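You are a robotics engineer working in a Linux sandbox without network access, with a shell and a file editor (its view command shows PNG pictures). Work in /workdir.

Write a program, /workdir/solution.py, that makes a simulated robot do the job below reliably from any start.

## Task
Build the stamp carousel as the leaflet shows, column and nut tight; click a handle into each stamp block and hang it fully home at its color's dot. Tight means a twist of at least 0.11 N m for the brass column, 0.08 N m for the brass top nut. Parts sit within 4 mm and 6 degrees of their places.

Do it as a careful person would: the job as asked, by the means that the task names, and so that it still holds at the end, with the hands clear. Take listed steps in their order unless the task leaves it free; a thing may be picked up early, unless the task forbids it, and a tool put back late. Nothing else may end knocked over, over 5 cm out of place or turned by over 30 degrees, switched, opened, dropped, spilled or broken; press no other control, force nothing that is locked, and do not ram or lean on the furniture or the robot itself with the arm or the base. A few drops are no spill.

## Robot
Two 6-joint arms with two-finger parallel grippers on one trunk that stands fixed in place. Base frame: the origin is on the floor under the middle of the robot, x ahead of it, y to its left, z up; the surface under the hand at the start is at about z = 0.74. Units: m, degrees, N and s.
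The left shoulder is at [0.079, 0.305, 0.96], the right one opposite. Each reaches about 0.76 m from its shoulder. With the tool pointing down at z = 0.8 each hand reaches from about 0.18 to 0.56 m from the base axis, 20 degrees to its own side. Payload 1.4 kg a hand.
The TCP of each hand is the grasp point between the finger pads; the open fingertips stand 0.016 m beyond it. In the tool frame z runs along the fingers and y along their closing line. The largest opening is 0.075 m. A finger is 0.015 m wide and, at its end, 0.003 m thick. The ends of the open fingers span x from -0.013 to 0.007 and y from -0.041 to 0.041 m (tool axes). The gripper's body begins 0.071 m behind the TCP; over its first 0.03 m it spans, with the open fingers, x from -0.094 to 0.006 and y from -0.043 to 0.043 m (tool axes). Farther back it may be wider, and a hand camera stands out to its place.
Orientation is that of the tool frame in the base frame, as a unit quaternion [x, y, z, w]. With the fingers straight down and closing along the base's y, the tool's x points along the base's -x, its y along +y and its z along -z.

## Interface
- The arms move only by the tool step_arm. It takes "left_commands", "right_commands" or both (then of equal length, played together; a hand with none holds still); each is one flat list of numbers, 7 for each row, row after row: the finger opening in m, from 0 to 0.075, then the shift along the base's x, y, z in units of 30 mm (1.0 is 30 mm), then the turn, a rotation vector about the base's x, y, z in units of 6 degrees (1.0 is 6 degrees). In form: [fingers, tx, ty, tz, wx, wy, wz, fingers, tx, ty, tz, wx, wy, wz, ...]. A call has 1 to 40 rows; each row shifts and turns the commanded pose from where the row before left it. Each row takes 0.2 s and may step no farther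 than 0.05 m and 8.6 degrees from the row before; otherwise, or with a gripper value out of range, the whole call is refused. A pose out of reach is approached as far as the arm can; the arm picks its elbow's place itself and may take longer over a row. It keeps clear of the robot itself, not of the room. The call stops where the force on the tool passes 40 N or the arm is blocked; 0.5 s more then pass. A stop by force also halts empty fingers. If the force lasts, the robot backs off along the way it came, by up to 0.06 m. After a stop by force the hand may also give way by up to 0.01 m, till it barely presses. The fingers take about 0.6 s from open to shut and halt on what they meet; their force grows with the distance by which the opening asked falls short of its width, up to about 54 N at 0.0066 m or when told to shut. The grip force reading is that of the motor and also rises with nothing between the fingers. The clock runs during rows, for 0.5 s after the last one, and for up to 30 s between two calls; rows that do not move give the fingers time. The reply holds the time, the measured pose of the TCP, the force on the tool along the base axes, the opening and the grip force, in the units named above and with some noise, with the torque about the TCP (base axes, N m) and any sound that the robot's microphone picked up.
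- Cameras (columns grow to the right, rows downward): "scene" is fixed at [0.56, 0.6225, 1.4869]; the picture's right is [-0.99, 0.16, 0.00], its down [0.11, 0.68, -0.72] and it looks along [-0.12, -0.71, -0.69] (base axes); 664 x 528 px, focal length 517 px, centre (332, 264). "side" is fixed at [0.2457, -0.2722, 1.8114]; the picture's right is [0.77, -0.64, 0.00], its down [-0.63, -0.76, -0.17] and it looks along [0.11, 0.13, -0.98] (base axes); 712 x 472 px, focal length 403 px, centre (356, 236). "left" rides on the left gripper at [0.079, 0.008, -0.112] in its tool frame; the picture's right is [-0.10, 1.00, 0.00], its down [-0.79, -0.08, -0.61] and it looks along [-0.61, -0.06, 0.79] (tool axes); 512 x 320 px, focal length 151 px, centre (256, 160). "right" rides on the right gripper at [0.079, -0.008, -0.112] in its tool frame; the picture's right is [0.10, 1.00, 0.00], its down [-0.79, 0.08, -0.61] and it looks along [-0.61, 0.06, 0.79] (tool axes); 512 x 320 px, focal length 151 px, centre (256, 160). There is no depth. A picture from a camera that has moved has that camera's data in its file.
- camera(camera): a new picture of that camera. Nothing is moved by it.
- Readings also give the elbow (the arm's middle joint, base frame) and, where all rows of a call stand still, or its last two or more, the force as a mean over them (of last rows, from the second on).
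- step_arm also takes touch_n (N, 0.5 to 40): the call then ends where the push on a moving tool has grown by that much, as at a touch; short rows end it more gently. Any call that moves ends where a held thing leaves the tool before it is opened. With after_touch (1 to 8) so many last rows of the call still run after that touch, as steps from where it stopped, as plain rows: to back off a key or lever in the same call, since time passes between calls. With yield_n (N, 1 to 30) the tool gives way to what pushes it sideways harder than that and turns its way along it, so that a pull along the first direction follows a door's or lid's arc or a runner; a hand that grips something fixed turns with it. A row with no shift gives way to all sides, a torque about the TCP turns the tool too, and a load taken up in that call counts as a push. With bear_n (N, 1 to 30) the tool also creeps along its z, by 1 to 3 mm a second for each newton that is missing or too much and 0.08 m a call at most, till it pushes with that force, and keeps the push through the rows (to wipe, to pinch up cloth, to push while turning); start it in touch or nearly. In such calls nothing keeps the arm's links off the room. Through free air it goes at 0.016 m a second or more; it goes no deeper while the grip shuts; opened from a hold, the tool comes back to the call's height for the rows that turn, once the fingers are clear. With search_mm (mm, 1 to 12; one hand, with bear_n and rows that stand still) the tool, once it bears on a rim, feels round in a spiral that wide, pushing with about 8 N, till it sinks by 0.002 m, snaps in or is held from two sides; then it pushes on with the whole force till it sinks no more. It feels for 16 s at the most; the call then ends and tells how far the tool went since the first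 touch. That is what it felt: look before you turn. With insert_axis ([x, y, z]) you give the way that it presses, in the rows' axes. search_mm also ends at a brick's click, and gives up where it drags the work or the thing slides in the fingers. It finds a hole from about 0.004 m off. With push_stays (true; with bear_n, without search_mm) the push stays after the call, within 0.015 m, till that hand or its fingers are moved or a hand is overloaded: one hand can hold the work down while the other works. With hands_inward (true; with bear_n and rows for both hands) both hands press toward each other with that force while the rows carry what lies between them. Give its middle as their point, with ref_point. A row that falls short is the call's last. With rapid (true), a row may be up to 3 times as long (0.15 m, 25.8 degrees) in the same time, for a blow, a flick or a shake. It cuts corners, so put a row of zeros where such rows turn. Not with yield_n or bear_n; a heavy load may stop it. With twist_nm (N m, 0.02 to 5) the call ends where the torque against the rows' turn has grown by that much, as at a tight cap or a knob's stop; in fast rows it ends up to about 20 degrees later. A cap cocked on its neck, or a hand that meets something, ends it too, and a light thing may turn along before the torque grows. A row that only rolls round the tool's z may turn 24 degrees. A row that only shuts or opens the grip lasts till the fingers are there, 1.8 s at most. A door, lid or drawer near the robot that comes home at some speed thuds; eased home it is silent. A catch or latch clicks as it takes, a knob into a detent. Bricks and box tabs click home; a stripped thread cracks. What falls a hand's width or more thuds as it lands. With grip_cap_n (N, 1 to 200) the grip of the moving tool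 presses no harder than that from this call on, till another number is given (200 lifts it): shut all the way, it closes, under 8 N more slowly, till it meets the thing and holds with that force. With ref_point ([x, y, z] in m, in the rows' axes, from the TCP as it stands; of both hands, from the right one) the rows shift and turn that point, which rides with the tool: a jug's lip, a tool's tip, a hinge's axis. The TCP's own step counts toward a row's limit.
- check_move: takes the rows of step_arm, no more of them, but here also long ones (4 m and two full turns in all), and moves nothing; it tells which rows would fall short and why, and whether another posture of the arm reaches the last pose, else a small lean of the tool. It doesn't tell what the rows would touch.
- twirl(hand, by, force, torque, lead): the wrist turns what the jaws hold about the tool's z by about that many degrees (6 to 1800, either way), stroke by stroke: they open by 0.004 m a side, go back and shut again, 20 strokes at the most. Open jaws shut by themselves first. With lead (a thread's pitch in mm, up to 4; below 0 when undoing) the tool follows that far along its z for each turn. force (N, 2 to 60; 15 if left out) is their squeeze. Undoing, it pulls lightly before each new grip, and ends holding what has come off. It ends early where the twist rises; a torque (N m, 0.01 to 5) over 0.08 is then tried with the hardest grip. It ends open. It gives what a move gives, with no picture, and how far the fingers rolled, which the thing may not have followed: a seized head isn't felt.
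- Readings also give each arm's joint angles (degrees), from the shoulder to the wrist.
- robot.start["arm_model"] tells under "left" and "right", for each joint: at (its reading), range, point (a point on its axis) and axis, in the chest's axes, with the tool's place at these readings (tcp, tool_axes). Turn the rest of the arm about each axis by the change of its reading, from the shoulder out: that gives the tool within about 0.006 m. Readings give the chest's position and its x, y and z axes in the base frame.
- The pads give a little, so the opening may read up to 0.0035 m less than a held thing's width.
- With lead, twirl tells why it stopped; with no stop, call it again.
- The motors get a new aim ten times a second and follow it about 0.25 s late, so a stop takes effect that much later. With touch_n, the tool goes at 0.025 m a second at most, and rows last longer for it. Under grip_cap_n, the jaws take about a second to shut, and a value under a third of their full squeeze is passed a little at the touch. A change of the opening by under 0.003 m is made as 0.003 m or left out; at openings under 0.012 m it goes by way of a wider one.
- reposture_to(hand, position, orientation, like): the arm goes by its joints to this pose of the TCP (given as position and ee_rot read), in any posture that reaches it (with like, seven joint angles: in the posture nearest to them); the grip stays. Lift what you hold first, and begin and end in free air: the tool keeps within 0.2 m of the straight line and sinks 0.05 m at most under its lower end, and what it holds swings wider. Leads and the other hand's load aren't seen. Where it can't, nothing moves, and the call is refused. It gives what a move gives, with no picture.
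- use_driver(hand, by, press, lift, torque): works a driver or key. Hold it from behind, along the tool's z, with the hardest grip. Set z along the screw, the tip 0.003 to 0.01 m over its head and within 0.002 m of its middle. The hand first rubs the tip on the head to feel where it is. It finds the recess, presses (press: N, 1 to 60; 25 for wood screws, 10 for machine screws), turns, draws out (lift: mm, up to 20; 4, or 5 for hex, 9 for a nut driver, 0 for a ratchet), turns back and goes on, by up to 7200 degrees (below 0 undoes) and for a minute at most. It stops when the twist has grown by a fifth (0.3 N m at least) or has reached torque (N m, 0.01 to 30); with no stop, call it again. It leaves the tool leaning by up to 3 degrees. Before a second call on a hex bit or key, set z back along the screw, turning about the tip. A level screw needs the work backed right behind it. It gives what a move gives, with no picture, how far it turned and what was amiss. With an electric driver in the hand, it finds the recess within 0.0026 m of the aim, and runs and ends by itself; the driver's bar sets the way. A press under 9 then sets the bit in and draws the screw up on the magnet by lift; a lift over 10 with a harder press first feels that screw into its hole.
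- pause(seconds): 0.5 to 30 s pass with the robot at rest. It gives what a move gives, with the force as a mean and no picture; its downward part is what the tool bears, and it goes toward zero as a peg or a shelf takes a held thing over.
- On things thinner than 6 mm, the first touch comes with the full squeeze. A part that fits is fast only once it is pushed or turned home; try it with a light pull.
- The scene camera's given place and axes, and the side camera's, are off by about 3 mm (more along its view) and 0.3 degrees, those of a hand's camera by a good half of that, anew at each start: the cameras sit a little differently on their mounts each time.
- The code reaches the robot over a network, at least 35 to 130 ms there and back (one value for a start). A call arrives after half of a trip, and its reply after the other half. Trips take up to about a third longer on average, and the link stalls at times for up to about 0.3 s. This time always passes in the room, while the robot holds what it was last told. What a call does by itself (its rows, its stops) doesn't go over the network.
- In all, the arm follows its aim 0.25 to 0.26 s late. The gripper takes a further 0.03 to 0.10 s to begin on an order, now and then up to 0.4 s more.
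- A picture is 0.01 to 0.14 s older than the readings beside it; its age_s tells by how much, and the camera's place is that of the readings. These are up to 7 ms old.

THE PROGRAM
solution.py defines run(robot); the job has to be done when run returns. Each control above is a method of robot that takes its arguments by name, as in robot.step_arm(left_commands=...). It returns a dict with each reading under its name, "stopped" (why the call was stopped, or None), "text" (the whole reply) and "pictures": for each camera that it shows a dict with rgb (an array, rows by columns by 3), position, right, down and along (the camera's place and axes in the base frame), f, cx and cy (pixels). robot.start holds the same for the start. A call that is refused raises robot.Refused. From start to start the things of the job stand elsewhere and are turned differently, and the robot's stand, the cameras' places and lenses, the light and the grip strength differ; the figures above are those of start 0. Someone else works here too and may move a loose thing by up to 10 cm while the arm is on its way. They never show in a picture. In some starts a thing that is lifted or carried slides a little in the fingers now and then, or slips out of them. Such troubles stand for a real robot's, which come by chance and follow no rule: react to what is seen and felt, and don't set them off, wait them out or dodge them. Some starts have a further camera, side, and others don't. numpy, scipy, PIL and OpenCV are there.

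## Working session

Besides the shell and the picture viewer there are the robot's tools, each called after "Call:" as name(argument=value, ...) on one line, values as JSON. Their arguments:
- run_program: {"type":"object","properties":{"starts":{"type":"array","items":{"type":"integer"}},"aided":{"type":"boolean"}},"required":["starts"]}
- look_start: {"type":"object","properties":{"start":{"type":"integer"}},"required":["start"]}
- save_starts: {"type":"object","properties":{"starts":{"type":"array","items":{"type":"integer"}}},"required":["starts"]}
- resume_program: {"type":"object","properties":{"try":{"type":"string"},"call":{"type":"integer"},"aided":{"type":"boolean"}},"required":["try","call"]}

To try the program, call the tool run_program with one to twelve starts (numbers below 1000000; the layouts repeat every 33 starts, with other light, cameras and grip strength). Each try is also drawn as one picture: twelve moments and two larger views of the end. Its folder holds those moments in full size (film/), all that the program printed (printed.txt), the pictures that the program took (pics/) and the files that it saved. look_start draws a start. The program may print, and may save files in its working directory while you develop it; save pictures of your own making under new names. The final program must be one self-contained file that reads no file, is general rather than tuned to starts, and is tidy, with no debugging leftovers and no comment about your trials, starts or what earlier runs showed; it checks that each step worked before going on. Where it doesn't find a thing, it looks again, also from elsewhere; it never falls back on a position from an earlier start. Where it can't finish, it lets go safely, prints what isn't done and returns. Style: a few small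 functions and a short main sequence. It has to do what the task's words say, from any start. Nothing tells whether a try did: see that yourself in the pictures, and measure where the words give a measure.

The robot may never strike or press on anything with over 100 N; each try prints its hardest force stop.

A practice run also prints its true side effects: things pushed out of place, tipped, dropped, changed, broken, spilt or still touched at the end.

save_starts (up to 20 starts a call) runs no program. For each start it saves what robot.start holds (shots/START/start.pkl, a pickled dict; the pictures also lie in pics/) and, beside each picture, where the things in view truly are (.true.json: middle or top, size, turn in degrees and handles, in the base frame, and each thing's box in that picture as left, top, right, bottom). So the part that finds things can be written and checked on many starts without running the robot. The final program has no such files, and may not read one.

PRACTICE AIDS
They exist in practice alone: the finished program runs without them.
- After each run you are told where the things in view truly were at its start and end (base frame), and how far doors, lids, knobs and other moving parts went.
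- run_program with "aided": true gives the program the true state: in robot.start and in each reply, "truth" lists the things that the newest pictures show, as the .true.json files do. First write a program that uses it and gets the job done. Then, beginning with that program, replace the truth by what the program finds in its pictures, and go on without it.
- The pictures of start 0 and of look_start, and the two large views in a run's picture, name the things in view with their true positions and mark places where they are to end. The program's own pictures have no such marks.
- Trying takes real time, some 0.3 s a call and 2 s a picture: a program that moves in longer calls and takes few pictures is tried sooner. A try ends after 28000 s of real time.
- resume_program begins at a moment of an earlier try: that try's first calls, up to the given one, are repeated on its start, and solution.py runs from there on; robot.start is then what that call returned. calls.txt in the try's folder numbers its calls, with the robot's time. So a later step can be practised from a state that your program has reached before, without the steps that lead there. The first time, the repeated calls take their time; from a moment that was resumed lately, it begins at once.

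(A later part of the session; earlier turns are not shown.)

```bash
cd /workdir; cat src/00_geometry.py src/10_calibration.py src/20_arm.py
```

```text
"""Builds the stamp carousel with two arms.

The hands' true poses come from matching the table's wood grain in the hand cameras against the
scene camera.  Parts are found by colour and measured by fitting their turned outlines to edges.
Poses are 4 x 4 matrices; a part's z runs up its axis from its bottom.
"""
from functools import lru_cache, partial
from itertools import product

import cv2
import numpy as np
from scipy.spatial import ConvexHull, cKDTree
from scipy.spatial.transform import Rotation

TABLE = 0.74
UP = np.array([0.0, 0.0, 1.0])
DOWN = np.diag([-1.0, 1.0, -1.0])
OPEN = 0.075
RANDOM = np.random.default_rng(0)


class Trouble(Exception):
    """A step did not work out."""


# ---------------------------------------------------------------- geometry

def unit(v):
    return v / (np.linalg.norm(v, axis=-1, keepdims=True) + 1e-12)


def norm(v):
    return np.linalg.norm(v, axis=-1)


def turn(rotvec):
    return Rotation.from_rotvec(rotvec).as_matrix()


def rotvec(matrix):
    return Rotation.from_matrix(matrix[..., :3, :3]).as_rotvec()


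def level(degrees):
    """Horizontal unit vectors with these bearings."""
    radians = np.radians(degrees)
    return np.stack([np.cos(radians), np.sin(radians), 0 * radians], -1)


def circle(count):
    return level(np.arange(count) * 360 / count)


def bearing(v):
    return np.degrees(np.arctan2(v[..., 1], v[..., 0]))


def angle(a, b):
    return np.degrees(np.arccos(np.clip((unit(a) * unit(b)).sum(-1), -1, 1)))


def swing(a, b):
    """The shortest rotation that takes direction a to direction b."""
    return turn(unit(np.cross(a, b + 1e-9)) * np.radians(angle(a, b))[..., None])


def attitude(yaw, lean=0.0, toward=0.0):
    """Tool axes: fingers down, turned by yaw, then leant so that they point toward a bearing."""
    return turn(np.radians(lean) * level(toward - 90)) @ turn(np.radians(yaw) * UP) @ DOWN


def frame(place=(0, 0, 0), axes=np.eye(3)):
    pose = np.zeros(np.broadcast_shapes(np.shape(place)[:-1], axes.shape[:-2]) + (4, 4))
    pose[..., :3, :3], pose[..., :3, 3], pose[..., 3, 3] = axes, place, 1
    return pose


def spot(pose, height=0.0):
    """The point at a height along a pose's z."""
    return pose[..., :3, 3] + height * axis(pose)


def axis(pose):
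    return pose[..., :3, 2]


def spin(degrees):
    """Turns about z."""
    return frame(axes=turn(np.multiply.outer(np.radians(degrees), UP)))


def pitch(degrees):
    """Turns about y."""
    return frame(axes=turn(np.multiply.outer(np.radians(degrees), [0, 1, 0])))


def inverse(pose):
    return np.linalg.inv(pose)


def carry(pose, points):
    """Points given in a pose's axes, as seen from outside."""
    return points @ np.swapaxes(pose[..., :3, :3], -1, -2) + pose[..., None, :3, 3]


def nudged(pose, change, pivot=0.0):
    """A pose shifted by change[:3] and turned by change[3:] about a point of its axis."""
    axes = turn(change[..., 3:]) @ pose[..., :3, :3]
    return frame(spot(pose, pivot) + change[..., :3] - pivot * axes[..., 2], axes)


def difference(goal, pose):
    """The change that takes a pose to the goal."""
    return np.concatenate([spot(goal) - spot(pose), rotvec(goal @ inverse(pose))], -1)


def at_height(p, z):
    return p * [1, 1, 0] + UP * z


# ---------------------------------------------------------------- pictures

COLOURS = ['red', 'orange', 'yellow', 'green', 'blue', 'purple']

# Log ratios to the table's wood: spread of red/green and green/blue, then (brightness, red/green, green/blue)
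# from shade to glare.
PALETTE = {
    'wood': [(.02, .03), (-1.1, -.13, -.27), (-.77, -.05, -.16), (-.54, -.02, -.08), (-.1, 0, 0), (.3, -.04, -.07)],
    'cork': [(.02, .03), (-.8, .02, -.09), (-.5, .04, -.02), (-.05, .06, .08), (.2, .04, .06)],
    'dark': [(.04, .045), (-1.4, -.32, -.46), (-.7, -.2, -.29), (0, -.14, -.18)],
    'walnut': [(.055, .05), (-1.3, -.02, -.35), (-.85, .09, -.2), (-.55, .1, -.13), (-.25, .03, -.14)],
    'brass': [(.045, .09), (-.9, .09, .06), (-.57, .11, .24), (-.2, .06, .31), (.2, -.02, .16), (.45, -.07, .04)],
    'red': [(.1, .05), (-1.0, .47, -.36), (-.55, .58, -.22), (-.3, .63, -.2), (0, .33, -.17)],
    'orange': [(.06, .1), (-.8, .35, -.03), (-.55, .39, .13), (-.1, .34, .24), (.15, .22, .07)],
    'yellow': [(.03, .1), (-.75, .05, .25), (-.3, .06, .45), (0, .05, .54), (.2, .03, .36)],
    'green': [(.08, .06), (-1.05, -.48, -.05), (-.55, -.54, .13), (-.25, -.57, .2), (0, -.36, .08)],
    'blue': [(.06, .05), (-1.05, -.44, -.6), (-.27, -.47, -.58), (0, -.3, -.44)],
    'purple': [(.06, .08), (-.9, .12, -.63), (-.23, .19, -.66), (0, .07, -.45)]}


class View:
    """A picture with the pose of its camera, and each material's share in each pixel."""

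    def __init__(self, picture):
        self.eye = np.array(picture['position'], float)
        self.axes = turn(rotvec(np.array([picture['right'], picture['down'], picture['along']], float).T))
        self.f = picture['f']
        self.centre = np.array([picture['cx'], picture['cy']]) - 0.5
        log = np.log(picture['rgb'].astype(np.float32) + 4)
        self.tones = np.dstack([log[..., :2] - log[..., 1:], log.mean(2)])
        self.wood = wood_pixels(self.tones)
        self.shares = material_shares(self.tones, self.wood)
        self.clear = np.ones(log.shape[:2], np.float32)

    def project(self, points):
        d = (points - self.eye) @ self.axes
        return self.centre + self.f * d[..., :2] / np.maximum(d[..., 2:], 1e-4)

    def cover(self, mask, corners):
        """Zeroes a mask where a convex solid shows."""
        if ((corners - self.eye) @ self.axes[:, 2]).min() > 0.01:
            cv2.fillConvexPoly(mask, cv2.convexHull(np.int32(self.project(corners) * 8)), 0, shift=3)

    def share(self, material, pixels):
        return lookup(self.shares[material], pixels) / 255


def hit(eye, rays, z=TABLE):
    return eye + rays * (z - eye[..., 2:]) / np.minimum(rays[..., 2:], -1e-6)


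def lookup(image, pixels, outside=0.0):
    """Bilinear samples of an image at pixels given as (..., 2)."""
    flat = np.clip(pixels, -99, 9999).astype(np.float32).reshape(-1, 2)
    padded = np.concatenate([flat, np.zeros((256 - len(flat) % 256, 2), np.float32)]).reshape(-1, 256, 2)
    found = cv2.remap(image, padded, None, cv2.INTER_LINEAR, borderValue=[outside] * 4)
    return found.reshape((-1,) + image.shape[2:])[:len(flat)].reshape(pixels.shape[:-1] + image.shape[2:])


def blur(image, sigma):
    return cv2.GaussianBlur(image, (0, 0), sigma)


def wood_pixels(tones):
    """The mask of bare table, known by the picture's main brownish tint."""
    tint = blur(tones[..., :2], 0.8)
    likely = (tint[..., 0] > 0.04) & (tint[..., 0] < 0.32) & (tint[..., 1] > 0.08) & (tint[..., 1] < 0.5)
    middle = np.median(tint[likely], axis=0) if likely.any() else np.array([0.14, 0.18])
    near = np.all(np.abs(tint - middle) < [0.07, 0.13], axis=-1).astype(np.uint8)
    return cv2.erode(cv2.medianBlur(near, 3), np.ones((5, 5)))


def material_shares(tones, wood):
    lit = tones[wood > 0] if wood.any() else tones.reshape(-1, 3)
    lit = np.median(lit[lit[:, 2] >= np.median(lit[:, 2])], axis=0)
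    red, green, bright = np.moveaxis(blur(tones, 0.6) - lit, -1, 0)
    odds = {}
    for material, (spread, *nodes) in PALETTE.items():
        levels, reds, greens = np.array(nodes).T
        miss = (((red - np.interp(bright, levels, reds)) / spread[0]) ** 2
                + ((green - np.interp(bright, levels, greens)) / spread[1]) ** 2
                + ((bright - np.clip(bright, levels[0], levels[-1])) / 0.15) ** 2)
        odds[material] = np.float32((1 + miss / 8) ** -5 / np.prod(spread))
    total = sum(odds.values()) + 1.0
    return {material: np.uint8(255 * value / total) for material, value in odds.items()}

# ---------------------------------------------------------------- arm model and its calibration

JOINTS = [0, 1, 3, 4, 5, 6]
OFFSET = np.radians([[0.4, -0.4, 0.6, 0.0, 1.0, 0.0], [0.5, 0.7, 0.7, 2.2, 2.0, 2.5]])      # mean and doubt
FLEX = np.radians([[0.0, 0.05, -0.04, 0.45, 1.0, 0.1], [0.001, 0.02, 0.05, 0.1, 0.2, 0.2]])     # per N m
WORKING = np.radians([15.0, 30.0, 95.0, 55.0, 90.0, 0.0])


class Chain:
    """Forward and inverse kinematics of one arm, in radians."""

    def __init__(self, model, chest):
        self.zero = np.radians(model['at'])[JOINTS]
        self.limits = np.radians(model['range'])[JOINTS].T
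        self.points = np.array(model['point'])[JOINTS] + chest
        self.axes = unit(np.array(model['axis'])[JOINTS])
        self.tcp = np.array(model['tcp']) + chest
        self.tool = turn(rotvec(np.array(model['tool_axes']).T))
        tcp, tool, points, axes = self.frames(np.radians([0, 0, 90, 0, 90, 0]))
        wrist = at_height(points[4], points[3, 2])
        self.root, self.mirror = at_height(points[0], points[1, 2]), np.sign(axes[0, 2])
        self.shoulder, self.upper = norm(points[1] - self.root), norm(points[2] - points[1])
        self.fore, self.link, self.lever = points[3] - points[2], norm(wrist - points[3]), (tcp - wrist) @ tool

    def frames(self, q):
        """The tool's place and axes, and a point on each joint's axis with its direction."""
        R, t, points, axes = np.eye(3), np.zeros(3), [], []
        for point, axis, step in zip(self.points, self.axes, turn(self.axes * (q - self.zero)[:, None])):
            points.append(R @ point + t)
            axes.append(R @ axis)
            R = R @ step
            t = points[-1] - R @ point
        return R @ self.tcp + t, R @ self.tool, np.array(points), np.array(axes)

    def pose(self, q):
        return frame(*self.frames(q)[:2])

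    def solve(self, tool):
        """The joint angles for tool poses; nan where they are out of reach."""
        x, y, z = np.moveaxis(tool[..., :3, :3], -1, 0)
        wrist = spot(tool) - tool[..., :3, :3] @ self.lever - self.root
        outward = level(bearing(wrist))
        dip = np.arctan2(-z[..., 2], (z * outward).sum(-1))
        far = norm(wrist[..., :2]) - self.shoulder - self.link * np.cos(dip)
        high = wrist[..., 2] + self.link * np.sin(dip)
        span, upper, fore = np.hypot(far, high), self.upper, norm(self.fore)
        with np.errstate(invalid='ignore'):
            lift = np.pi / 2 - np.arctan2(high, far) - np.arccos((upper ** 2 + span ** 2 - fore ** 2) / (2 * upper * span))
            elbow = np.arccos((span ** 2 - upper ** 2 - fore ** 2) / (2 * upper * fore)) + np.arctan2(*self.fore[::-2])
        over = np.sin(dip)[..., None] * outward + np.cos(dip)[..., None] * UP
        aside = np.arcsin(np.clip((np.cross(z, UP) * outward).sum(-1), -1, 1))
        roll = np.arctan2((y * over).sum(-1), -(x * over).sum(-1))
        return np.stack([self.mirror * np.radians(bearing(wrist)), lift, elbow, dip - lift - elbow + np.pi / 2,
                         np.pi / 2 - self.mirror * aside, self.mirror * roll], -1)

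    def load(self, q):
        """Rough gravity torque on each joint."""
        p, R, points, axes = self.frames(q)
        centres = np.array([points[0], (points[1] + points[2]) / 2, (points[2] + points[3]) / 2,
                            points[4], points[5], p + R @ [-0.035, 0, -0.1]])
        weights = 9.8 * np.array([0, 1.3, 1.0, 0.45, 0.4, 0.7])
        levers = (weights[None, :, None] * (centres[None] - points[:, None]) * np.triu(np.ones((6, 6)))[..., None])
        return (np.cross(levers.sum(1), -UP) * axes).sum(1)


class Grain:
    """The table's wood grain as the scene camera shows it from above."""
    CELL = 0.002

    def __init__(self, view):
        self.eye = view.eye.copy()
        grid = self.grid([0.15, -0.95], [0.95, 0.85])
        self.corner = grid[0, 0, :2]
        self.layers = np.zeros(grid.shape[:2] + (4,), np.float32)
        self.add(view)

    def add(self, view):
        """Fills in what the scene camera did not show so far."""
        grain, seen = self.stripes(view, self.grid([0.15, -0.95], [0.95, 0.85]))
        layers = np.dstack([grain, seen, *np.gradient(grain, self.CELL)])
        new = (cv2.erode(seen, np.ones((3, 3))) > 0) & (self.layers[..., 1] == 0)
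        self.layers[new] = layers[new]

    @classmethod
    def grid(cls, low, high):
        x, y = np.meshgrid(*[np.arange(a, b, cls.CELL) for a, b in zip(low, high)], indexing='ij')
        return np.dstack([x, y, np.full_like(x, TABLE)])

    @staticmethod
    def stripes(view, grid):
        both = lookup(np.dstack([view.tones[..., 2], view.wood]), view.project(grid))
        seen = (both[..., 1] > 0.99).astype(np.float32)
        fine, coarse = [blur(both[..., 0] * seen, s) / (blur(seen, s) + 1e-4) for s in (1.0, 4.0)]
        grain = (fine - coarse) * seen
        return grain / (np.sqrt(blur(grain ** 2, 8) / (blur(seen, 8) + 1e-3)) + 0.005), seen

    def samples(self, view, count):
        """Rays to bare table near a hand camera, with the grain seen along them."""
        grid = self.grid(view.eye[:2] - 0.36, view.eye[:2] + 0.36)
        grain, seen = self.stripes(view, grid)
        rays = grid - view.eye
        reach = np.linalg.norm(rays, axis=-1)
        good = (cv2.erode(seen, np.ones((3, 3))) > 0) & (reach < 0.45) & (rays[..., 2] < -0.3 * reach)
        pick = np.random.default_rng(0).permutation(good.sum())[:count]
        return rays[good][pick], grain[good][pick], good.sum()

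    def at(self, points, error):
        """Grain, validity and slope at table points, given the scene camera's error."""
        seen = hit(self.eye, (points - self.eye - error[:3]) @ turn(error[3:]))
        return lookup(self.layers, ((seen[..., :2] - self.corner) / self.CELL)[..., ::-1])

    def match(self, eye, rays, grain, error):
        """Correlation, and normal equations for a shift and turn of the hand camera and of the scene camera."""
        points = hit(eye, rays)
        found = self.at(points, error)
        good = found[:, 1] > 0.99
        if good.sum() < 200:
            return 0.0, np.zeros((12, 12)), np.zeros(12)
        points, found, grain = points[good], found[good], grain[good]
        columns = []
        for origin, sign in ((eye, 1), (self.eye, -1)):
            d = points - origin
            slope = np.c_[found[:, 2:], -(found[:, 2:] * d[:, :2]).sum(1) / d[:, 2]] * sign
            columns += [slope, np.cross(d, slope)]
        J, miss = np.hstack(columns), grain - found[:, 0]
        weighted = J.T / (1 + (miss / 0.7) ** 2) / 6
        return np.corrcoef(grain, found[:, 0])[0, 1], weighted @ J, weighted @ miss

    def polish(self, eye, rays, grain, error, x, doubt, rounds):
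        """Refines a shift and turn x of the camera whose inverse covariance is doubt."""
        for _ in range(rounds):
            score, H, g = self.match(eye + x[:3], rays @ turn(x[3:]).T, grain, error)
            x = x + np.linalg.solve(H[:6, :6] + doubt, g[:6] - doubt @ x)
        return score, x

    def register(self, view, error, covariance):
        """The shift and turn of a hand's view that fits the grain best, or None."""
        rays, grain, cells = self.samples(view, 3000)
< truncated lines 345-346 >
... < (12000 if lost else 4000):
            return None
        doubt, tries = np.linalg.inv(covariance), 6000 if lost else 300
        guesses = np.random.default_rng(1).multivariate_normal(np.zeros(6), 1.5 * covariance, tries)
        guesses[0] = 0
        points = hit(view.eye + guesses[:, None, :3], rays[:400] @ turn(guesses[:, 3:]).transpose(0, 2, 1))
        order = np.argsort(-self.at(points, error)[..., 0] @ grain[:400])[:tries // 400 + 2]
        fits = [self.polish(view.eye, rays[:1200], grain[:1200], error, guesses[i], doubt, 5) for i in order]
        score, x = self.polish(view.eye, rays, grain, error, max(fits, key=lambda f: f[0])[1], doubt, 5)
        return x if score > 0.78 else None


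class Calibration:
    """Kalman filter over the scene camera's error and each arm's offsets, sag, camera mount and base."""
    STRAY = np.diag([0.0006] * 3 + [np.radians(0.15)] * 3) ** 2      # what the model leaves open in one pose
    SLOTS = {'left': slice(6, 27), 'right': slice(27, 48)}

    def __init__(self, chains):
        self.grain = None
        self.state = np.zeros(48)
        self.covariance = np.diag(np.r_[[0.004] * 3, [0.005] * 3, np.zeros(42)] ** 2)
        for name, slot in self.SLOTS.items():
            p, _, points, axes = chains[name].frames(WORKING)
            tied = np.eye(21)
            tied[18:, :6] = -np.cross(axes, p - points).T       # the offsets hardly move the fingertips
            doubt = np.r_[OFFSET[1], FLEX[1], [0.0012] * 3, [0.003] * 3, [0.004] * 3]
            self.state[slot] = tied @ np.r_[OFFSET[0], FLEX[0], np.zeros(9)]
            self.covariance[slot, slot] = tied @ np.diag(doubt ** 2) @ tied.T

    def bend(self, arm, q):
        """How far the links lie from where the motors read."""
        values = self.state[self.SLOTS[arm.name]]
        return values[:6] + values[6:12] * arm.chain.load(q)

    def base(self, arm):
        return self.state[self.SLOTS[arm.name]][18:]

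    def pose(self, arm, q):
        return frame(self.base(arm)) @ arm.chain.pose(q + self.bend(arm, q))

    def freeze(self, views):
        """Fixes the scene camera's error, and with it the frame to measure in; moves earlier views into that frame."""
        known = np.linalg.solve(self.covariance[:6, :6] + 1e-12 * np.eye(6), self.covariance[:6])
        self.covariance = self.covariance - self.covariance[:, :6] @ known
        for view in views:
            x = self.grain.register(view, self.state[:6], np.diag([0.004] * 3 + [0.006] * 3) ** 2)
            if x is not None:
                view.eye, view.axes = view.eye + x[:3], turn(x[3:]) @ view.axes

    def place_scene(self, view):
        view.eye = view.eye + self.state[:3]
        view.axes = turn(self.state[3:6]) @ view.axes

    def predict(self, arm, view, mount):
        """Sets a hand's view to the modelled pose; returns that pose's derivative by the state."""
        slot = self.SLOTS[arm.name]
        values = self.state[slot]
        p, R, points, axes = arm.chain.frames(arm.q + self.bend(arm, arm.q))
        eye = p + R @ (mount[0] + values[12:15])
        view.eye, view.axes = eye + values[18:], R @ turn(values[15:18]) @ mount[1]
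        joints = np.r_[np.cross(axes, eye - points).T, axes.T]
        J = np.zeros((6, len(self.state)))
        J[:, slot] = np.c_[joints, joints * arm.chain.load(arm.q), np.kron(np.eye(2), R), np.eye(6, 3)]
        return J

    def spread(self, J):
        """Covariance of a hand camera's pose against the grain map."""
        J = J.copy()
        J[:, :6] -= np.eye(6)
        J[:3, 3:6] -= np.cross(np.eye(3), [0.4, 0, TABLE] - self.grain.eye).T
        return J @ self.covariance @ J.T + 6 * self.STRAY

    def place_hand(self, arm, view):
        """Gives a hand's view its true pose and learns from it; returns what the model misses, or None."""
        p, R = arm.chain.frames(arm.q)[:2]
        mount = R.T @ (view.eye - p), R.T @ view.axes
        x = self.grain.register(view, self.state[:6], self.spread(self.predict(arm, view, mount)))
        if x is None:
            return None
        eye, axes = view.eye, view.axes = view.eye + x[:3], turn(x[3:]) @ view.axes
        _, H, g = self.grain.match(eye, *self.grain.samples(view, 6000)[:2], self.state[:6])
        before, n = self.state.copy(), len(self.state)
        prior = np.linalg.inv(np.block([[self.covariance, np.zeros((n, 6))], [np.zeros((6, n)), self.STRAY]]))
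        for _ in range(2):
            J = self.predict(arm, view, mount)
            off = np.r_[view.eye - eye, rotvec(view.axes @ axes.T)] - J @ (self.state - before)
            A = np.r_[np.c_[J, np.eye(6)], np.eye(6, n + 6)]
            covariance = np.linalg.inv(A.T @ H @ A + prior)
            step = covariance @ A.T @ (g - H[:, :6] @ off)
            self.state = before + step[:n]
        self.covariance = covariance[:n, :n]
        self.predict(arm, view, mount)
        shift = step[n:n + 3] + np.cross(step[n + 3:], spot(self.pose(arm, arm.q)) - view.eye)
        view.eye, view.axes = view.eye + step[n:n + 3], turn(step[n + 3:]) @ view.axes
        return np.r_[shift, step[n + 3:]]



# ---------------------------------------------------------------- moving an arm

SLACK = np.radians([[0.2, 0.25, 0.42, 0.24, 0.35, 0.3], [0, 0.04, 0, 0, 0, 0]])     # half dead band, and more per N m
STIFFNESS = np.array([80.0, 80.0, 80.0, 10.0, 10.0, 10.0])      # N m per radian


def eased(count):
    """Shares of a way for rows that start and end gently."""
    speeds = np.minimum(np.minimum(np.arange(count), np.arange(count)[::-1]) + 1, 4)
    return np.cumsum(speeds) / speeds.sum()


def body_gap(tools):
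    """How far fingertips, camera, gripper and wrist stay from where the robot keeps them off its plate and shoulders."""
    points = carry(tools, np.array([[0, 0, 0.01], [0.09, 0, -0.12], [-0.09, 0, -0.07], [-0.044, 0, -0.2]]))
    plate = norm(np.maximum(points[..., ::2] - [0.14, 0.84], 0)) - 0.06
    shoulders = norm(np.maximum(np.abs(np.abs(points) - [0.06, 0.3, 0.5]) - [0, 0, 0.5], 0)) - 0.08
    return np.min([plate, shoulders, points[..., 0] - 0.05], (0, -1))


class Arm:
    """Moves one hand by its true pose, making up for the joints' friction and give."""

    def __init__(self, rig, name):
        self.rig, self.name = rig, name
        self.sign = 1 if name == 'left' else -1
        self.chain = Chain(rig.robot.start['arm_model'][name], np.array(rig.robot.start['chest position']))
        self.side = np.zeros(6)         # where the motors' aim stands within the dead bands
        self.push = np.zeros(3)         # the force that the hand is to exert
        self.fix = np.eye(4)            # what the model missed in the last picture, in tool axes
        self.opening = OPEN
        self.load = self.hold = None        # the part in the hand, and how it is held
        self.home = frame([0.22, 0.35 * self.sign, 0.95], attitude(0))
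        self.read(rig.robot.start)

    @property
    def other(self):
        return self.rig.arms[self.sign > 0]

    def read(self, reply):
        q = np.radians(reply[self.name + '_joint angles'])[JOINTS]
        p, R, points, axes = self.chain.frames(q)
        read = Rotation.from_quat(reply[self.name + '_ee_rot']).as_matrix()
        J = np.r_[15 * np.cross(axes, p - points).T, axes.T, np.eye(6)]
        miss = np.r_[15 * (reply[self.name + '_position'] - p), rotvec(read @ R.T), np.zeros(6)]
        self.q = q + np.linalg.lstsq(J, miss, rcond=None)[0]        # both readings are rounded
        self.width = reply[self.name + '_grip_width']
        self.force = np.array(reply[self.name + '_ft_force'])
        self.torque = np.array(reply[self.name + '_ft_torque'])

    def pose(self, q=None):
        return self.rig.calibration.pose(self, self.q if q is None else q) @ self.fix

    def links(self, tool):
        return self.chain.solve(frame(-self.rig.calibration.base(self)) @ tool @ inverse(self.fix))

    def joints(self, tool):
        """Motor angles that bring the hand truly to a pose."""
        q = links = self.links(tool)
        if np.isnan(links).any():
            raise Trouble(f'the {self.name} hand cannot reach {np.round(spot(tool), 3)}')
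        for _ in range(2):
            q = links - self.rig.calibration.bend(self, q)
        return q

    def room(self, tools):
        """How many degrees the joints stay from their limits, from a straight elbow and from the body at these poses."""
        links = self.links(tools)
        q = links - self.rig.calibration.bend(self, WORKING)
        room = np.minimum(q - self.chain.limits[0], self.chain.limits[1] - q).min(-1)
        return np.nan_to_num(np.min([np.degrees(room), np.degrees(links[..., 2]) / 1.5 - 15, 500 * body_gap(tools)], 0), nan=-90)

    def straight(self, goal, step=0.02):
        """Motor angles along a straight line to a pose."""
        start, turns = self.pose(), np.degrees(np.abs(self.joints(goal) - self.q)) / [2, 1.5, 2, 3, 4, 5]
        change = difference(goal, start)
        return [self.joints(nudged(start, change * share)) for share in eased(int(max(norm(change[:3]) / step, *turns)) + 2)]

    def slack(self, q):
        return SLACK[0] + SLACK[1] * np.abs(self.chain.load(q))

    def aim(self, q):
        """The commanded pose that holds the arm at q against friction and the push."""
        p, _, points, axes = self.chain.frames(q)
        return self.chain.pose(q + self.side * self.slack(q) + np.cross(axes, p - points) @ self.push / STIFFNESS)

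    def rows(self, path, push=None):
        """Rows of step_arm for a path of motor angles, along which the push changes evenly."""
        rows, before, aim = [], self.q, self.aim(self.q)
        for q, force in zip(path, np.linspace(self.push, self.push if push is None else push, len(path) + 1)[1:]):
            self.side, self.push = np.clip(self.side + (q - before) / np.radians(0.12), -1, 1), force
            change = difference(self.aim(q), aim)
            shift, twist = change[:3], np.degrees(change[3:])
            count = int(max(norm(shift) / 0.049, norm(twist) / 8.5)) + 1
            rows += [[self.opening, *(shift / 0.03 / count), *(twist / 6 / count)]] * count
            before, aim = q, nudged(aim, change)
        return rows

    def play(self, rows, **options):
        """Runs rows; returns why they were stopped, or None."""
        for first in range(0, len(rows), 40):
            commands = [float(x) for x in np.ravel(rows[first:first + 40])]
            reply = self.rig.call('step_arm', **{self.name + '_commands': commands}, **options)
            if reply['stopped'] or 'out of reach' in reply['text']:
                self.side = np.zeros(6)
                return reply['stopped'] or 'out of reach'
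        return None

    def follow(self, path, push=None):
        stopped = self.play(self.rows(path, push))
        if stopped:
            raise Trouble(f'the {self.name} arm stopped: {stopped}')
        self.side = np.clip(self.side + (path[-1] - self.q) / self.slack(self.q), -1, 1)

    def line(self, goal, step=0.02):
        self.follow(self.straight(goal, step))

    def press(self, push):
        """Changes the force that the hand exerts, staying where it is."""
        if norm(push - self.push):
            self.follow([self.q] * (int(norm(push - self.push) / 2) + 1), push)

    def settle(self, goal, within, tip, along):
        """Nudges a point of the hand until it is that near its goal across a direction, and within 2 mm along it.
        Returns False where something is in the way."""
        asked, target = np.zeros(3), carry(goal, tip[None])[0]
        start = carry(self.pose(), tip[None])[0]
        for count in range(10):
            at = carry(self.pose(), tip[None])[0]
            if norm(asked - (at - start)) > 0.025:
                self.line(frame(at - start - asked) @ self.pose())
                return False
            _, _, points, axes = self.chain.frames(self.q)
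            moves, miss, across = np.cross(axes, at - points), target - at, np.eye(3) - np.outer(along, along)
            if norm(miss) > 0.006 or norm(difference(goal, self.pose())[3:]) > np.radians(2.5 + count / 4):
                asked += miss
                self.line(goal, 0.005)
                continue
            if abs(miss @ along) > 0.002 * (1 + count / 8):
                steps = [np.linalg.pinv(moves.T * np.isin(range(6), (big, 3, 4)), 0.1) @ miss for big in (1, 2)]
                step = min(steps, key=lambda step: norm(step @ moves - miss) + 0.05 * norm(step))
            elif norm(across @ miss) > within * (1 + count / 8):
                step = np.linalg.pinv(across @ moves.T * np.isin(range(6), (3, 4)), 0.3) @ miss     # the wrist sticks least
            else:
                break
            asked += step @ moves
            self.follow([self.q + step / 2, self.q + step])
        return True

    def grip(self, opening, force=200):
        self.opening = opening
        self.play([[opening, 0, 0, 0, 0, 0, 0]], grip_cap_n=force)

    def look(self):
        """A picture of the hand's camera with its true pose."""
        view = View(self.rig.robot.camera(camera=self.name)['pictures'][self.name])
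        change = self.rig.calibration.place_hand(self, view)
        model = self.rig.calibration.pose(self, self.q)
        self.fix = np.eye(4) if change is None else inverse(model) @ nudged(model, change)
        return self.rig.mask_hands(view)


class Rig:
    """The robot with its two arms and their calibration, and what it knows of the table and the parts."""

    def __init__(self, robot):
        self.robot = robot
        self.arms = self.left, self.right = Arm(self, 'left'), Arm(self, 'right')
        self.calibration = Calibration({arm.name: arm.chain for arm in self.arms})
        self.table = self.builder = self.site = None
        self.parts, self.heard = [], ''
        self.stock = ['foot', 'column', 'wheel', 'nut'] + [f'{colour} block' for colour in COLOURS] + ['handle'] * 6

    def call(self, control, **arguments):
        try:
            reply = getattr(self.robot, control)(**arguments)
        except self.robot.Refused as refusal:
            raise Trouble(f'{control} was refused: {refusal}')
        for arm in self.arms:
            arm.read(reply)
        self.heard += ' '.join(line for line in reply['text'].split('\n') if line.startswith('heard'))
        return reply

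    def mask_hands(self, view):
        for arm in self.arms:
            for piece in hand(arm.width).pieces:
                view.cover(view.clear, carry(arm.pose(), piece))
        view.clear = cv2.erode(view.clear, np.ones((3, 3)))
        return view

    def scene(self):
        view = View(self.robot.camera(camera='scene')['pictures']['scene'])
        if self.calibration.grain is None:
            self.calibration.grain = Grain(view)
        else:
            self.calibration.grain.add(view)
        self.calibration.place_scene(view)
        return self.mask_hands(view)
```

```bash
cd /workdir; cat src/30_shapes.py src/40_vision.py
```

```text
# ---------------------------------------------------------------- shapes of the parts and the hands

class Shape:
    """A turned solid, in mm.  Its profile runs from the bottom's middle outward and up, as (height, radius);
    a word in it names the material from there on.  Its rests are the ways that it may lie about, as the
    height of its middle over the table and the tilt of its axis; dots are (material, middle, radius)."""

    def __init__(self, profile, middle, rests, dots=()):
        corners, self.materials = [], []
        for entry in profile:
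            if isinstance(entry, str):
                material = entry
            else:
                corners.append(entry)
                self.materials.append(material)
        self.corners, self.middle, self.rests, self.dots = np.array(corners) / 1000, middle / 1000, rests, dots
        self.height, self.radius = self.corners.max(0)
        self.material = self.materials[np.searchsorted(self.corners[:, 0] >= self.middle, True) - 1]
        self.table = self.distances()
        self.surface = self.skin(min(0.008, self.radius / 3))[0]
        self.probes = self.spread_probes()

    def distances(self):
        """Signed distance to the surface, on a grid of millimetres over height and radius."""
        s, r = np.meshgrid(np.arange(-0.04, self.height + 0.04, 0.001), np.arange(0, self.radius + 0.04, 0.001))
        grid, sides = np.dstack([s, r])[:, :, None] - self.corners[:-1], np.diff(self.corners, axis=0)
        share = np.clip((grid * sides).sum(-1) / (sides ** 2).sum(-1), 0, 1)
        distance = norm(grid - share[..., None] * sides).min(-1)
        outline = np.float32(self.corners * 1000)
        inside = [cv2.pointPolygonTest(outline, (a * 1000, b * 1000 + 0.01), False) > 0 for a, b in zip(s.flat, r.flat)]
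        return np.where(np.reshape(inside, s.shape), -distance, distance).astype(np.float32)

    def gap(self, local):
        """Distance from points in the shape's own axes to its surface, up to 4 cm."""
        cells = np.stack([local[..., 2] + 0.04, norm(local[..., :2])], -1) * 1000
        return lookup(self.table, cells, 0.04)

    def skin(self, spacing):
        """Points on the surface with their normals and materials."""
        points, normals, materials = [], [], []
        for a, b, material in zip(self.corners, self.corners[1:], self.materials):
            count = int(norm(b - a) / spacing) + 1
            for s, r in a + np.outer((np.arange(count) + 0.5) / count, b - a):
                around = circle(int(2 * np.pi * r / spacing) + 3)
                points.append(around * r + UP * s)
                normals.append(unit(around * (b - a)[0] - UP * (b - a)[1]))
                materials += [material] * len(around)
        return np.vstack(points), np.vstack(normals), np.array(materials)

    def spread_probes(self):
        """Points just under the surface by material, and points just off it with their normals."""
        points, normals, materials = self.skin(0.003)
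        pick = RANDOM.permutation(np.flatnonzero(materials == self.material))[:70]
        inside = [(self.material, points[pick] - 0.002 * normals[pick], 1.0)]
        inside += [(material, middle + circle(3) * radius / 3, 0.25) for material, middle, radius in self.dots]
        pick = RANDOM.permutation(np.flatnonzero(self.gap(points + 0.006 * normals) > 0.005))[:140]
        halo, normals = points[pick] + 0.006 * normals[pick], normals[pick]
        if self.radius > 0.05:
            halo, normals = circle(30) * (self.radius + 0.012), np.zeros((30, 3))
        return inside, halo, normals

    def edges(self, eye):
        """Points of the outline as seen from an eye in the shape's own axes: place, tangent, outward, material."""
        found, sides = [], unit(np.diff(self.corners, axis=0))
        spacing = max(0.0015, self.radius / 12)
        for a, b, (ds, dr), material in zip(self.corners, self.corners[1:], sides, self.materials):
            count = int(norm(b - a) / spacing)
            for s, r in a + np.outer((np.arange(count) + 0.5) / max(count, 1), b - a):
                graze = (r * ds + dr * (eye[2] - s)) / (ds * norm(eye[:2]) + 1e-9)
                if abs(graze) < 1:
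                    for out in level(bearing(eye) + np.degrees(np.arccos(graze)) * np.array([1, -1])):
                        found.append((out * r + UP * s, out * dr + UP * ds, out * ds - UP * dr, material))
        for i, (s, r) in enumerate(self.corners[1:-1]):
            for out in circle(int(2 * np.pi * r / spacing) + 1):
                point, normals = out * r + UP * s, [out * ds - UP * dr for ds, dr in sides[i:i + 2]]
                facing = [normal @ (eye - point) > 0 for normal in normals]
                if facing[0] != facing[1]:
                    found.append((point, np.cross(UP, out), sum(normals), self.materials[i + facing[1]]))
                elif facing[0] and self.materials[i] != self.materials[i + 1]:
                    found.append((point, np.cross(UP, out), out * sides[i, 1] + UP * sides[i, 0], self.materials[i]))
        for material, middle, radius in self.dots:
            found += [(middle + out * radius, np.cross(UP, out), out, material) for out in circle(20)]
        points, tangents, outward, materials = map(np.array, zip(*found))
        rays = points[:, None] + unit(eye - points)[:, None] * np.geomspace(0.002, 0.13, 70)[:, None]
        seen = self.gap(rays).min(1) > -0.0005
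        return points[seen], tangents[seen], outward[seen], materials[seen]

    def hulls(self):
        """Convex pieces that make up the solid."""
        rings = [circle(16) * r + UP * s for s, r in self.corners]
        return [np.vstack(pair) for pair in zip(rings, rings[1:])]


def block(colour):
    return ['dark', (0, 0), (0, 17), colour, (2.5, 17), (2.5, 19), (20, 19), (21, 18), 'dark']


def handle(tip):
    grip = [(13, 8), (16, 5), (37.5, 5), (38.5, 11.3), (45, 12.3), (52, 11.8), (57, 8.5), (59, 4), (59, 0)]
    return ['brass', (tip + 9, 8), 'walnut'] + [(tip + height, radius) for height, radius in grip]


SLOT = {colour: -60 * i for i, colour in enumerate(COLOURS)}       # bearings on the wheel
SHAPES = {
    'foot': Shape(['dark', (0, 0), (0, 62), (5, 62), (7, 59), (18, 19), (20, 17), (20, 3.6), (30, 3.6), (30, 0)], 6, [(6, 0)]),
    'wheel': Shape(['dark', (0, 0), (0, 76), (4, 76), (4, 13), (22, 13), (22, 4.3), (12, 4.3), (12, 0)], 3, [(3, 0)],
                   [(colour, level(SLOT[colour]) * 0.0313 + UP * 0.0043, 0.0077) for colour in COLOURS]),
    **{f'{colour} stamp': Shape(block(colour) + handle(12), 11, [(11, 0), (17.5, 97)]) for colour in COLOURS},
    **{f'{colour} block': Shape(block(colour) + [(21, 4), (12, 4), (12, 0)], 11, [(11, 0), (19, 90)]) for colour in COLOURS},
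    'column': Shape(['brass', (0, 0), (0, 15), (3, 15), (12, 9), (76, 8.5), (81, 12.5), (84, 12.5), (84, 4), (108, 4),
                     (108, 2.7), (117, 2.7), (117, 0)], 42, [(14, 91.5), (42, 0)]),
    'nut': Shape(['brass', (0, 0), (0, 13), (15, 13), (19, 11), (22.5, 6.5), (24, 0)], 11, [(11, 0), (13, 90)]),
    'handle': Shape(['walnut', (0, 0), (0, 3.6), 'brass', (8.5, 3.8)] + handle(0), 47,
                    [(12.3, 90), (36, 45), (52, 0), (12.3, 103), (27.3, 90), (12, 180)]),
    'knob': Shape(['walnut', (49.5, 0)] + handle(12)[-7:], 59, [])}


class Part:
    """A part with its pose: on the table, in a hand, or built into the carousel."""

    def __init__(self, kind, pose):
        self.kind, self.shape, self.mount = kind, SHAPES[kind], pose
        self.holder, self.score, self.turned = None, 1.0, 0.0
        self.built = self.sure = False      # let go of in the carousel, and seen to be right there

    @property
    def pose(self):
        return self.holder.pose() @ self.mount if self.holder else self.mount

    @pose.setter
    def pose(self, pose):
        self.mount = inverse(self.holder.pose()) @ pose if self.holder else pose

    @property
    def middle(self):
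        return spot(self.pose, self.shape.middle)

    @property
    def surface(self):
        return carry(self.pose, self.shape.surface)

    def pass_to(self, arm):
        """Notes that a hand, or none, holds the part from now on."""
        pose = self.pose
        if self.holder:
            self.holder.load = None
        if arm:
            arm.load = self
        self.holder = arm
        self.pose = pose


def slab(*levels):
    """Corners of a convex piece of the hand, from levels (z, least x, most x, least y, most y) in mm."""
    return np.array([[x, y, z] for z, *box in levels for x in box[:2] for y in box[2:]]) / 1000


FINGER = [slab((17.5, -12, 4, 0, 3), (-2, -29, 5, 0, 9)),
          slab((-2, -29, 5, 0, 9), (-25, -55, 5, 0, 17), (-55, -85, 5, 0, 26), (-66, -85, 6, 0, 29))]
BODY = [slab((-61, -94, 6, -43, 43), (-85, -94, 6, -43, 43)),
        slab((-85, -75, -13, -31, 31), (-200, -75, -13, -31, 31))]
CAMERA_AND_WRIST = [slab((-106, 0, 99, -25, 25), (-135, 0, 99, -25, 25)),
                    slab((-130, -90, 0, -45, 45), (-275, -90, 0, -45, 45))]
PAD = np.array([-0.004, 0.0, 0.008])        # the middle of the finger pads


class Hand:
    """The solid of a hand in its tool axes."""

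    def __init__(self, opening):
        self.pieces = [(piece + [0, opening / 2, 0]) * [1, side, 1] for piece in FINGER for side in (1, -1)] + BODY
        hulls = [ConvexHull(piece) for piece in self.pieces + CAMERA_AND_WRIST]
        self.planes = [np.unique(hull.equations.round(5), axis=0) for hull in hulls]
        edges = [pair for hull in hulls for pair in hull.points[hull.simplices[:, :2]]]
        self.corners = np.vstack([hull.points for hull in hulls])
        points = [np.linspace(a, b, int(norm(b - a) / 0.012) + 2) for a, b in edges] + [self.corners]
        self.surface = np.unique(np.vstack(points).round(4), axis=0)

    def gap(self, local):
        """Roughly the distance from points to the hand, up to 4 cm."""
        gaps = np.full(local.shape[:-1], 0.04)
        near = (np.abs(local - [0, 0, -0.13]) < [0.14, 0.11, 0.19]).all(-1)
        gaps[near] = np.min([(planes[:, :3] @ local[near].T + planes[:, 3:]).max(0) for planes in self.planes], 0)
        return np.minimum(gaps, 0.04)


@lru_cache(maxsize=None)
def whole_millimetre_hand(millimetres):
    return Hand(millimetres / 1000)


def hand(opening):
    return whole_millimetre_hand(round(opening * 1000))


# ---------------------------------------------------------------- finding and measuring parts

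GRID, CELL = Grain.grid([0.15, -0.9], [0.95, 0.8])[::2, ::2], 2 * Grain.CELL


def climb(score, size, rounds=5, count=250):
    """The x, in standard deviations of its prior, for which a log likelihood is highest."""
    mean, covariance = np.zeros(size), np.eye(size)
    for _ in range(rounds):
        x = mean + RANDOM.standard_normal((count, size)) @ np.linalg.cholesky(covariance).T * 1.3
        best = x[np.argsort(norm(x) ** 2 / 2 - score(x))[:count // 10]]
        mean, covariance = best.mean(0), np.cov(best.T) + 0.04 * covariance
    return mean


def sights(views, points, others):
    """The best views of some points, each with a mask of what neither hands nor other parts hide, and a weight."""
    found, centre = [], points.mean(0)
    for view in views:
        depth = (centre - view.eye) @ view.axes[:, 2]
        clear = lookup(view.clear, view.project(points)).mean()
        if depth > 0.03 and clear > 0.02:
            found.append((view, min(view.f / depth / 800, 1.0), clear))
    masked = []
    for view, weight, _ in sorted(found, key=lambda entry: -entry[1] * entry[2])[:4]:
        mask = view.clear.copy()
        rays = points[:, None] + unit(view.eye - points)[:, None] * np.arange(0.006, 0.2, 0.003)[:, None]
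        for other in others:
            if norm(other.middle - centre) < 0.3 and other.shape.gap(carry(inverse(other.pose), rays)).min() < 0:
                for hull in other.shape.hulls():
                    view.cover(mask, carry(other.pose, hull))
        masked.append((view, mask, weight))
    return masked


def sample(part):
    """Some points of a part's surface, clear of its two ends."""
    points = part.shape.surface[np.abs(part.shape.surface[:, 2] / part.shape.height - 0.55) < 0.44]
    return carry(part.pose, points[::len(points) // 60 + 1])


def agreement(shape, poses, masked):
    """How well the pictures' colours bear out these poses: near 1 for the true one."""
    inside, halo, normals = shape.probes
    total = np.zeros(len(poses))
    for material, points, importance in inside + [(shape.material, halo, -0.6)]:
        points, have, seen = carry(poses, points), 0.0, 0.02
        for view, mask, weight in masked:
            pixels = view.project(points)
            weights = weight * lookup(mask, pixels)
            if importance < 0:
                gaze = unit(spot(poses[0]) - view.eye) @ poses[:, :3, :3]
                weights = weights * np.exp(-(gaze @ normals.T / 0.3) ** 2)
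            have, seen = have + (weights * view.share(material, pixels)).mean(1), seen + weights.mean(1)
        total = total + importance * have / seen
    return total / sum(importance for _, _, importance in inside)


def edge_strengths(shape, pose, view, mask):
    """For each point of the outline: how edge-like the picture is across it, and how a change of pose moves it."""
    points, tangents, outward, materials = shape.edges(carry(inverse(pose), view.eye[None])[0])
    points, R = carry(pose, points), pose[:3, :3]
    pixels = view.project(points)
    slopes = (view.project(points[:, None] + 1e-4 * np.eye(3)) - pixels[:, None]) / 1e-4
    normals = unit(np.einsum('ni,nij->nj', tangents @ R.T, slopes))[:, ::-1] * [1, -1]
    pull = np.einsum('nij,nj->ni', slopes, normals)
    sign = np.sign((pull * (outward @ R.T)).sum(1))[:, None]
    lines = pixels[:, None] + (normals * sign)[:, None] * np.arange(-20, 21)[:, None] / 2
    tones = lookup(blur(view.tones, 0.6), lines) * [2.2, 2.0, 1.0]
    step = norm(tones[:, 5:-3] - tones[:, 3:-5])
    own = np.zeros(lines.shape[:2])
    for material in set(materials):
        own[materials == material] = view.share(material, lines[materials == material])
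    own = (own[:, :-2] + own[:, 1:-1] + own[:, 2:]) / 3
    strength = step / (step + 0.2) * (0.25 + own[:, :-6] * (1 - own[:, 6:]))
    seen = lookup(mask, lines[:, 16:25]).min(1) > 0.5
    moves = np.c_[pull, np.cross(points - spot(pose, shape.middle), pull)] * sign
    return np.float32(strength[seen]), moves[seen]


def fit(shape, pose, masked, freedom):
    """Fits a pose to the pictures.  The rows of freedom are its likely shifts and turns about its middle."""
    moved = lambda x: nudged(pose, x @ freedom, shape.middle)
    x = climb(lambda x: 150 * agreement(shape, moved(x), masked), len(freedom), 3, 150)
    for scale in (0.5, 0.25):
        found = [edge_strengths(shape, moved(x), view, mask) for view, mask, _ in masked]
        if sum(len(strength) for strength, _ in found) < 12:
            return pose, 0.0
        strength, moves = map(np.concatenate, zip(*found))
        likely = np.log(0.06 + strength)

        def score(step):
            across = np.clip(16 + 2 * step * scale @ freedom @ moves.T, 0, 32)
            cells = np.dstack([across, np.broadcast_to(np.arange(len(moves)), across.shape)])
            return 0.5 * lookup(likely, cells).sum(1) + (norm(step) ** 2 - norm(x + step * scale) ** 2) / 2
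        x = x + scale * climb(score, len(freedom), 6)
    return moved(x), agreement(shape, moved(x)[None], masked)[0]


def resting(shape, shift=0.003):
    """The freedom of a part that lies or stands on something."""
    tilt = 0.07 if shape is SHAPES['handle'] else 0.005
    return np.diag([shift, shift, 0.0005, tilt, tilt, 0.08])


def material_map(views, grid, material):
    """The share of a material at points, over the views that show them."""
    have, seen = 0.0, 0.1
    for view in views:
        pixels = view.project(grid)
        weights = lookup(view.clear, pixels) * np.clip(view.f / norm(grid - view.eye) / 800, 0, 1)
        have, seen = have + weights * view.share(material, pixels), seen + weights
    return np.float32(have / seen)


def peaks(shape, views, allowed, height, count):
    """Places where the middle of such a shape may be."""
    grid = GRID + UP * height / 1000
    share, sigma = material_map(views, grid, shape.material), 0.45 * shape.radius / CELL
    blob = (blur(share, sigma) - 0.7 * blur(share, 2.5 * sigma)) * allowed
    tops = (blob == cv2.dilate(blob, np.ones((7, 7)))) & (blob > 0.08)
    return grid[tops][np.argsort(-blob[tops])[:count]]


def guess(shape, masked, place, rest):
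    """The best pose of a shape that rests in a given way near a place, and its agreement."""
    long = shape.height > 0.1
    count = 500 if shape.dots or long else 150 if rest[1] % 180 else 40
    spread, best = 0.02 if long else 0.003 + shape.radius / 15, (-1.0, None)
    for scale in (1.0, 0.5, 1.0, 1.0) if long else (1.0, 0.5):
        middles = place + RANDOM.normal(0, spread * scale, (count, 3)) * [1, 1, 0]
        poses = frame(middles) @ spin(RANDOM.uniform(0, 360, count)) @ pitch(rest[1]) @ frame(-UP * shape.middle)
        start = poses[agreement(shape, poses, masked).argmax()]
        moved = lambda x: nudged(start, x @ np.diag([spread / 2, spread / 2, 0, 0, 0, 0.15])[[0, 1, 5]], shape.middle)
        pose = moved(climb(lambda x: 150 * agreement(shape, moved(x), masked), 3, 3, 50))
        best = max(best, (agreement(shape, pose[None], masked)[0], pose), key=lambda entry: entry[0])
        place = spot(best[1], shape.middle)
        if best[0] < 0.12:
            break
    return best


def search(kind, count, views, allowed, known):
    """Finds up to so many parts of a kind, clear of those that are known."""
    shape, likely, found = SHAPES[kind], [], []
    for rank, rest in enumerate(shape.rests):
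        for place in peaks(shape, views, allowed, rest[0], count + 3):
            score, pose = guess(shape, sights(views, place + circle(8) * shape.radius, known), place, rest)
            likely.append((score - rank * (0.015 if kind == 'handle' else 0.2), pose))
    for score, pose in sorted(likely, key=lambda entry: -entry[0]):
        part = Part(kind, pose)
        core = carry(pose, UP * np.linspace(0.2, 0.9, 6)[:, None] * shape.height)
        apart = all(other.shape.gap(carry(inverse(other.pose), core)).min() > 0.003 for other in known + found)
        if score > 0.1 and apart and len(found) < count:
            part.pose, part.score = fit(shape, pose, sights(views, sample(part), known + found), resting(shape))
            if part.score > 0.35:
                found.append(part)
    return found
```

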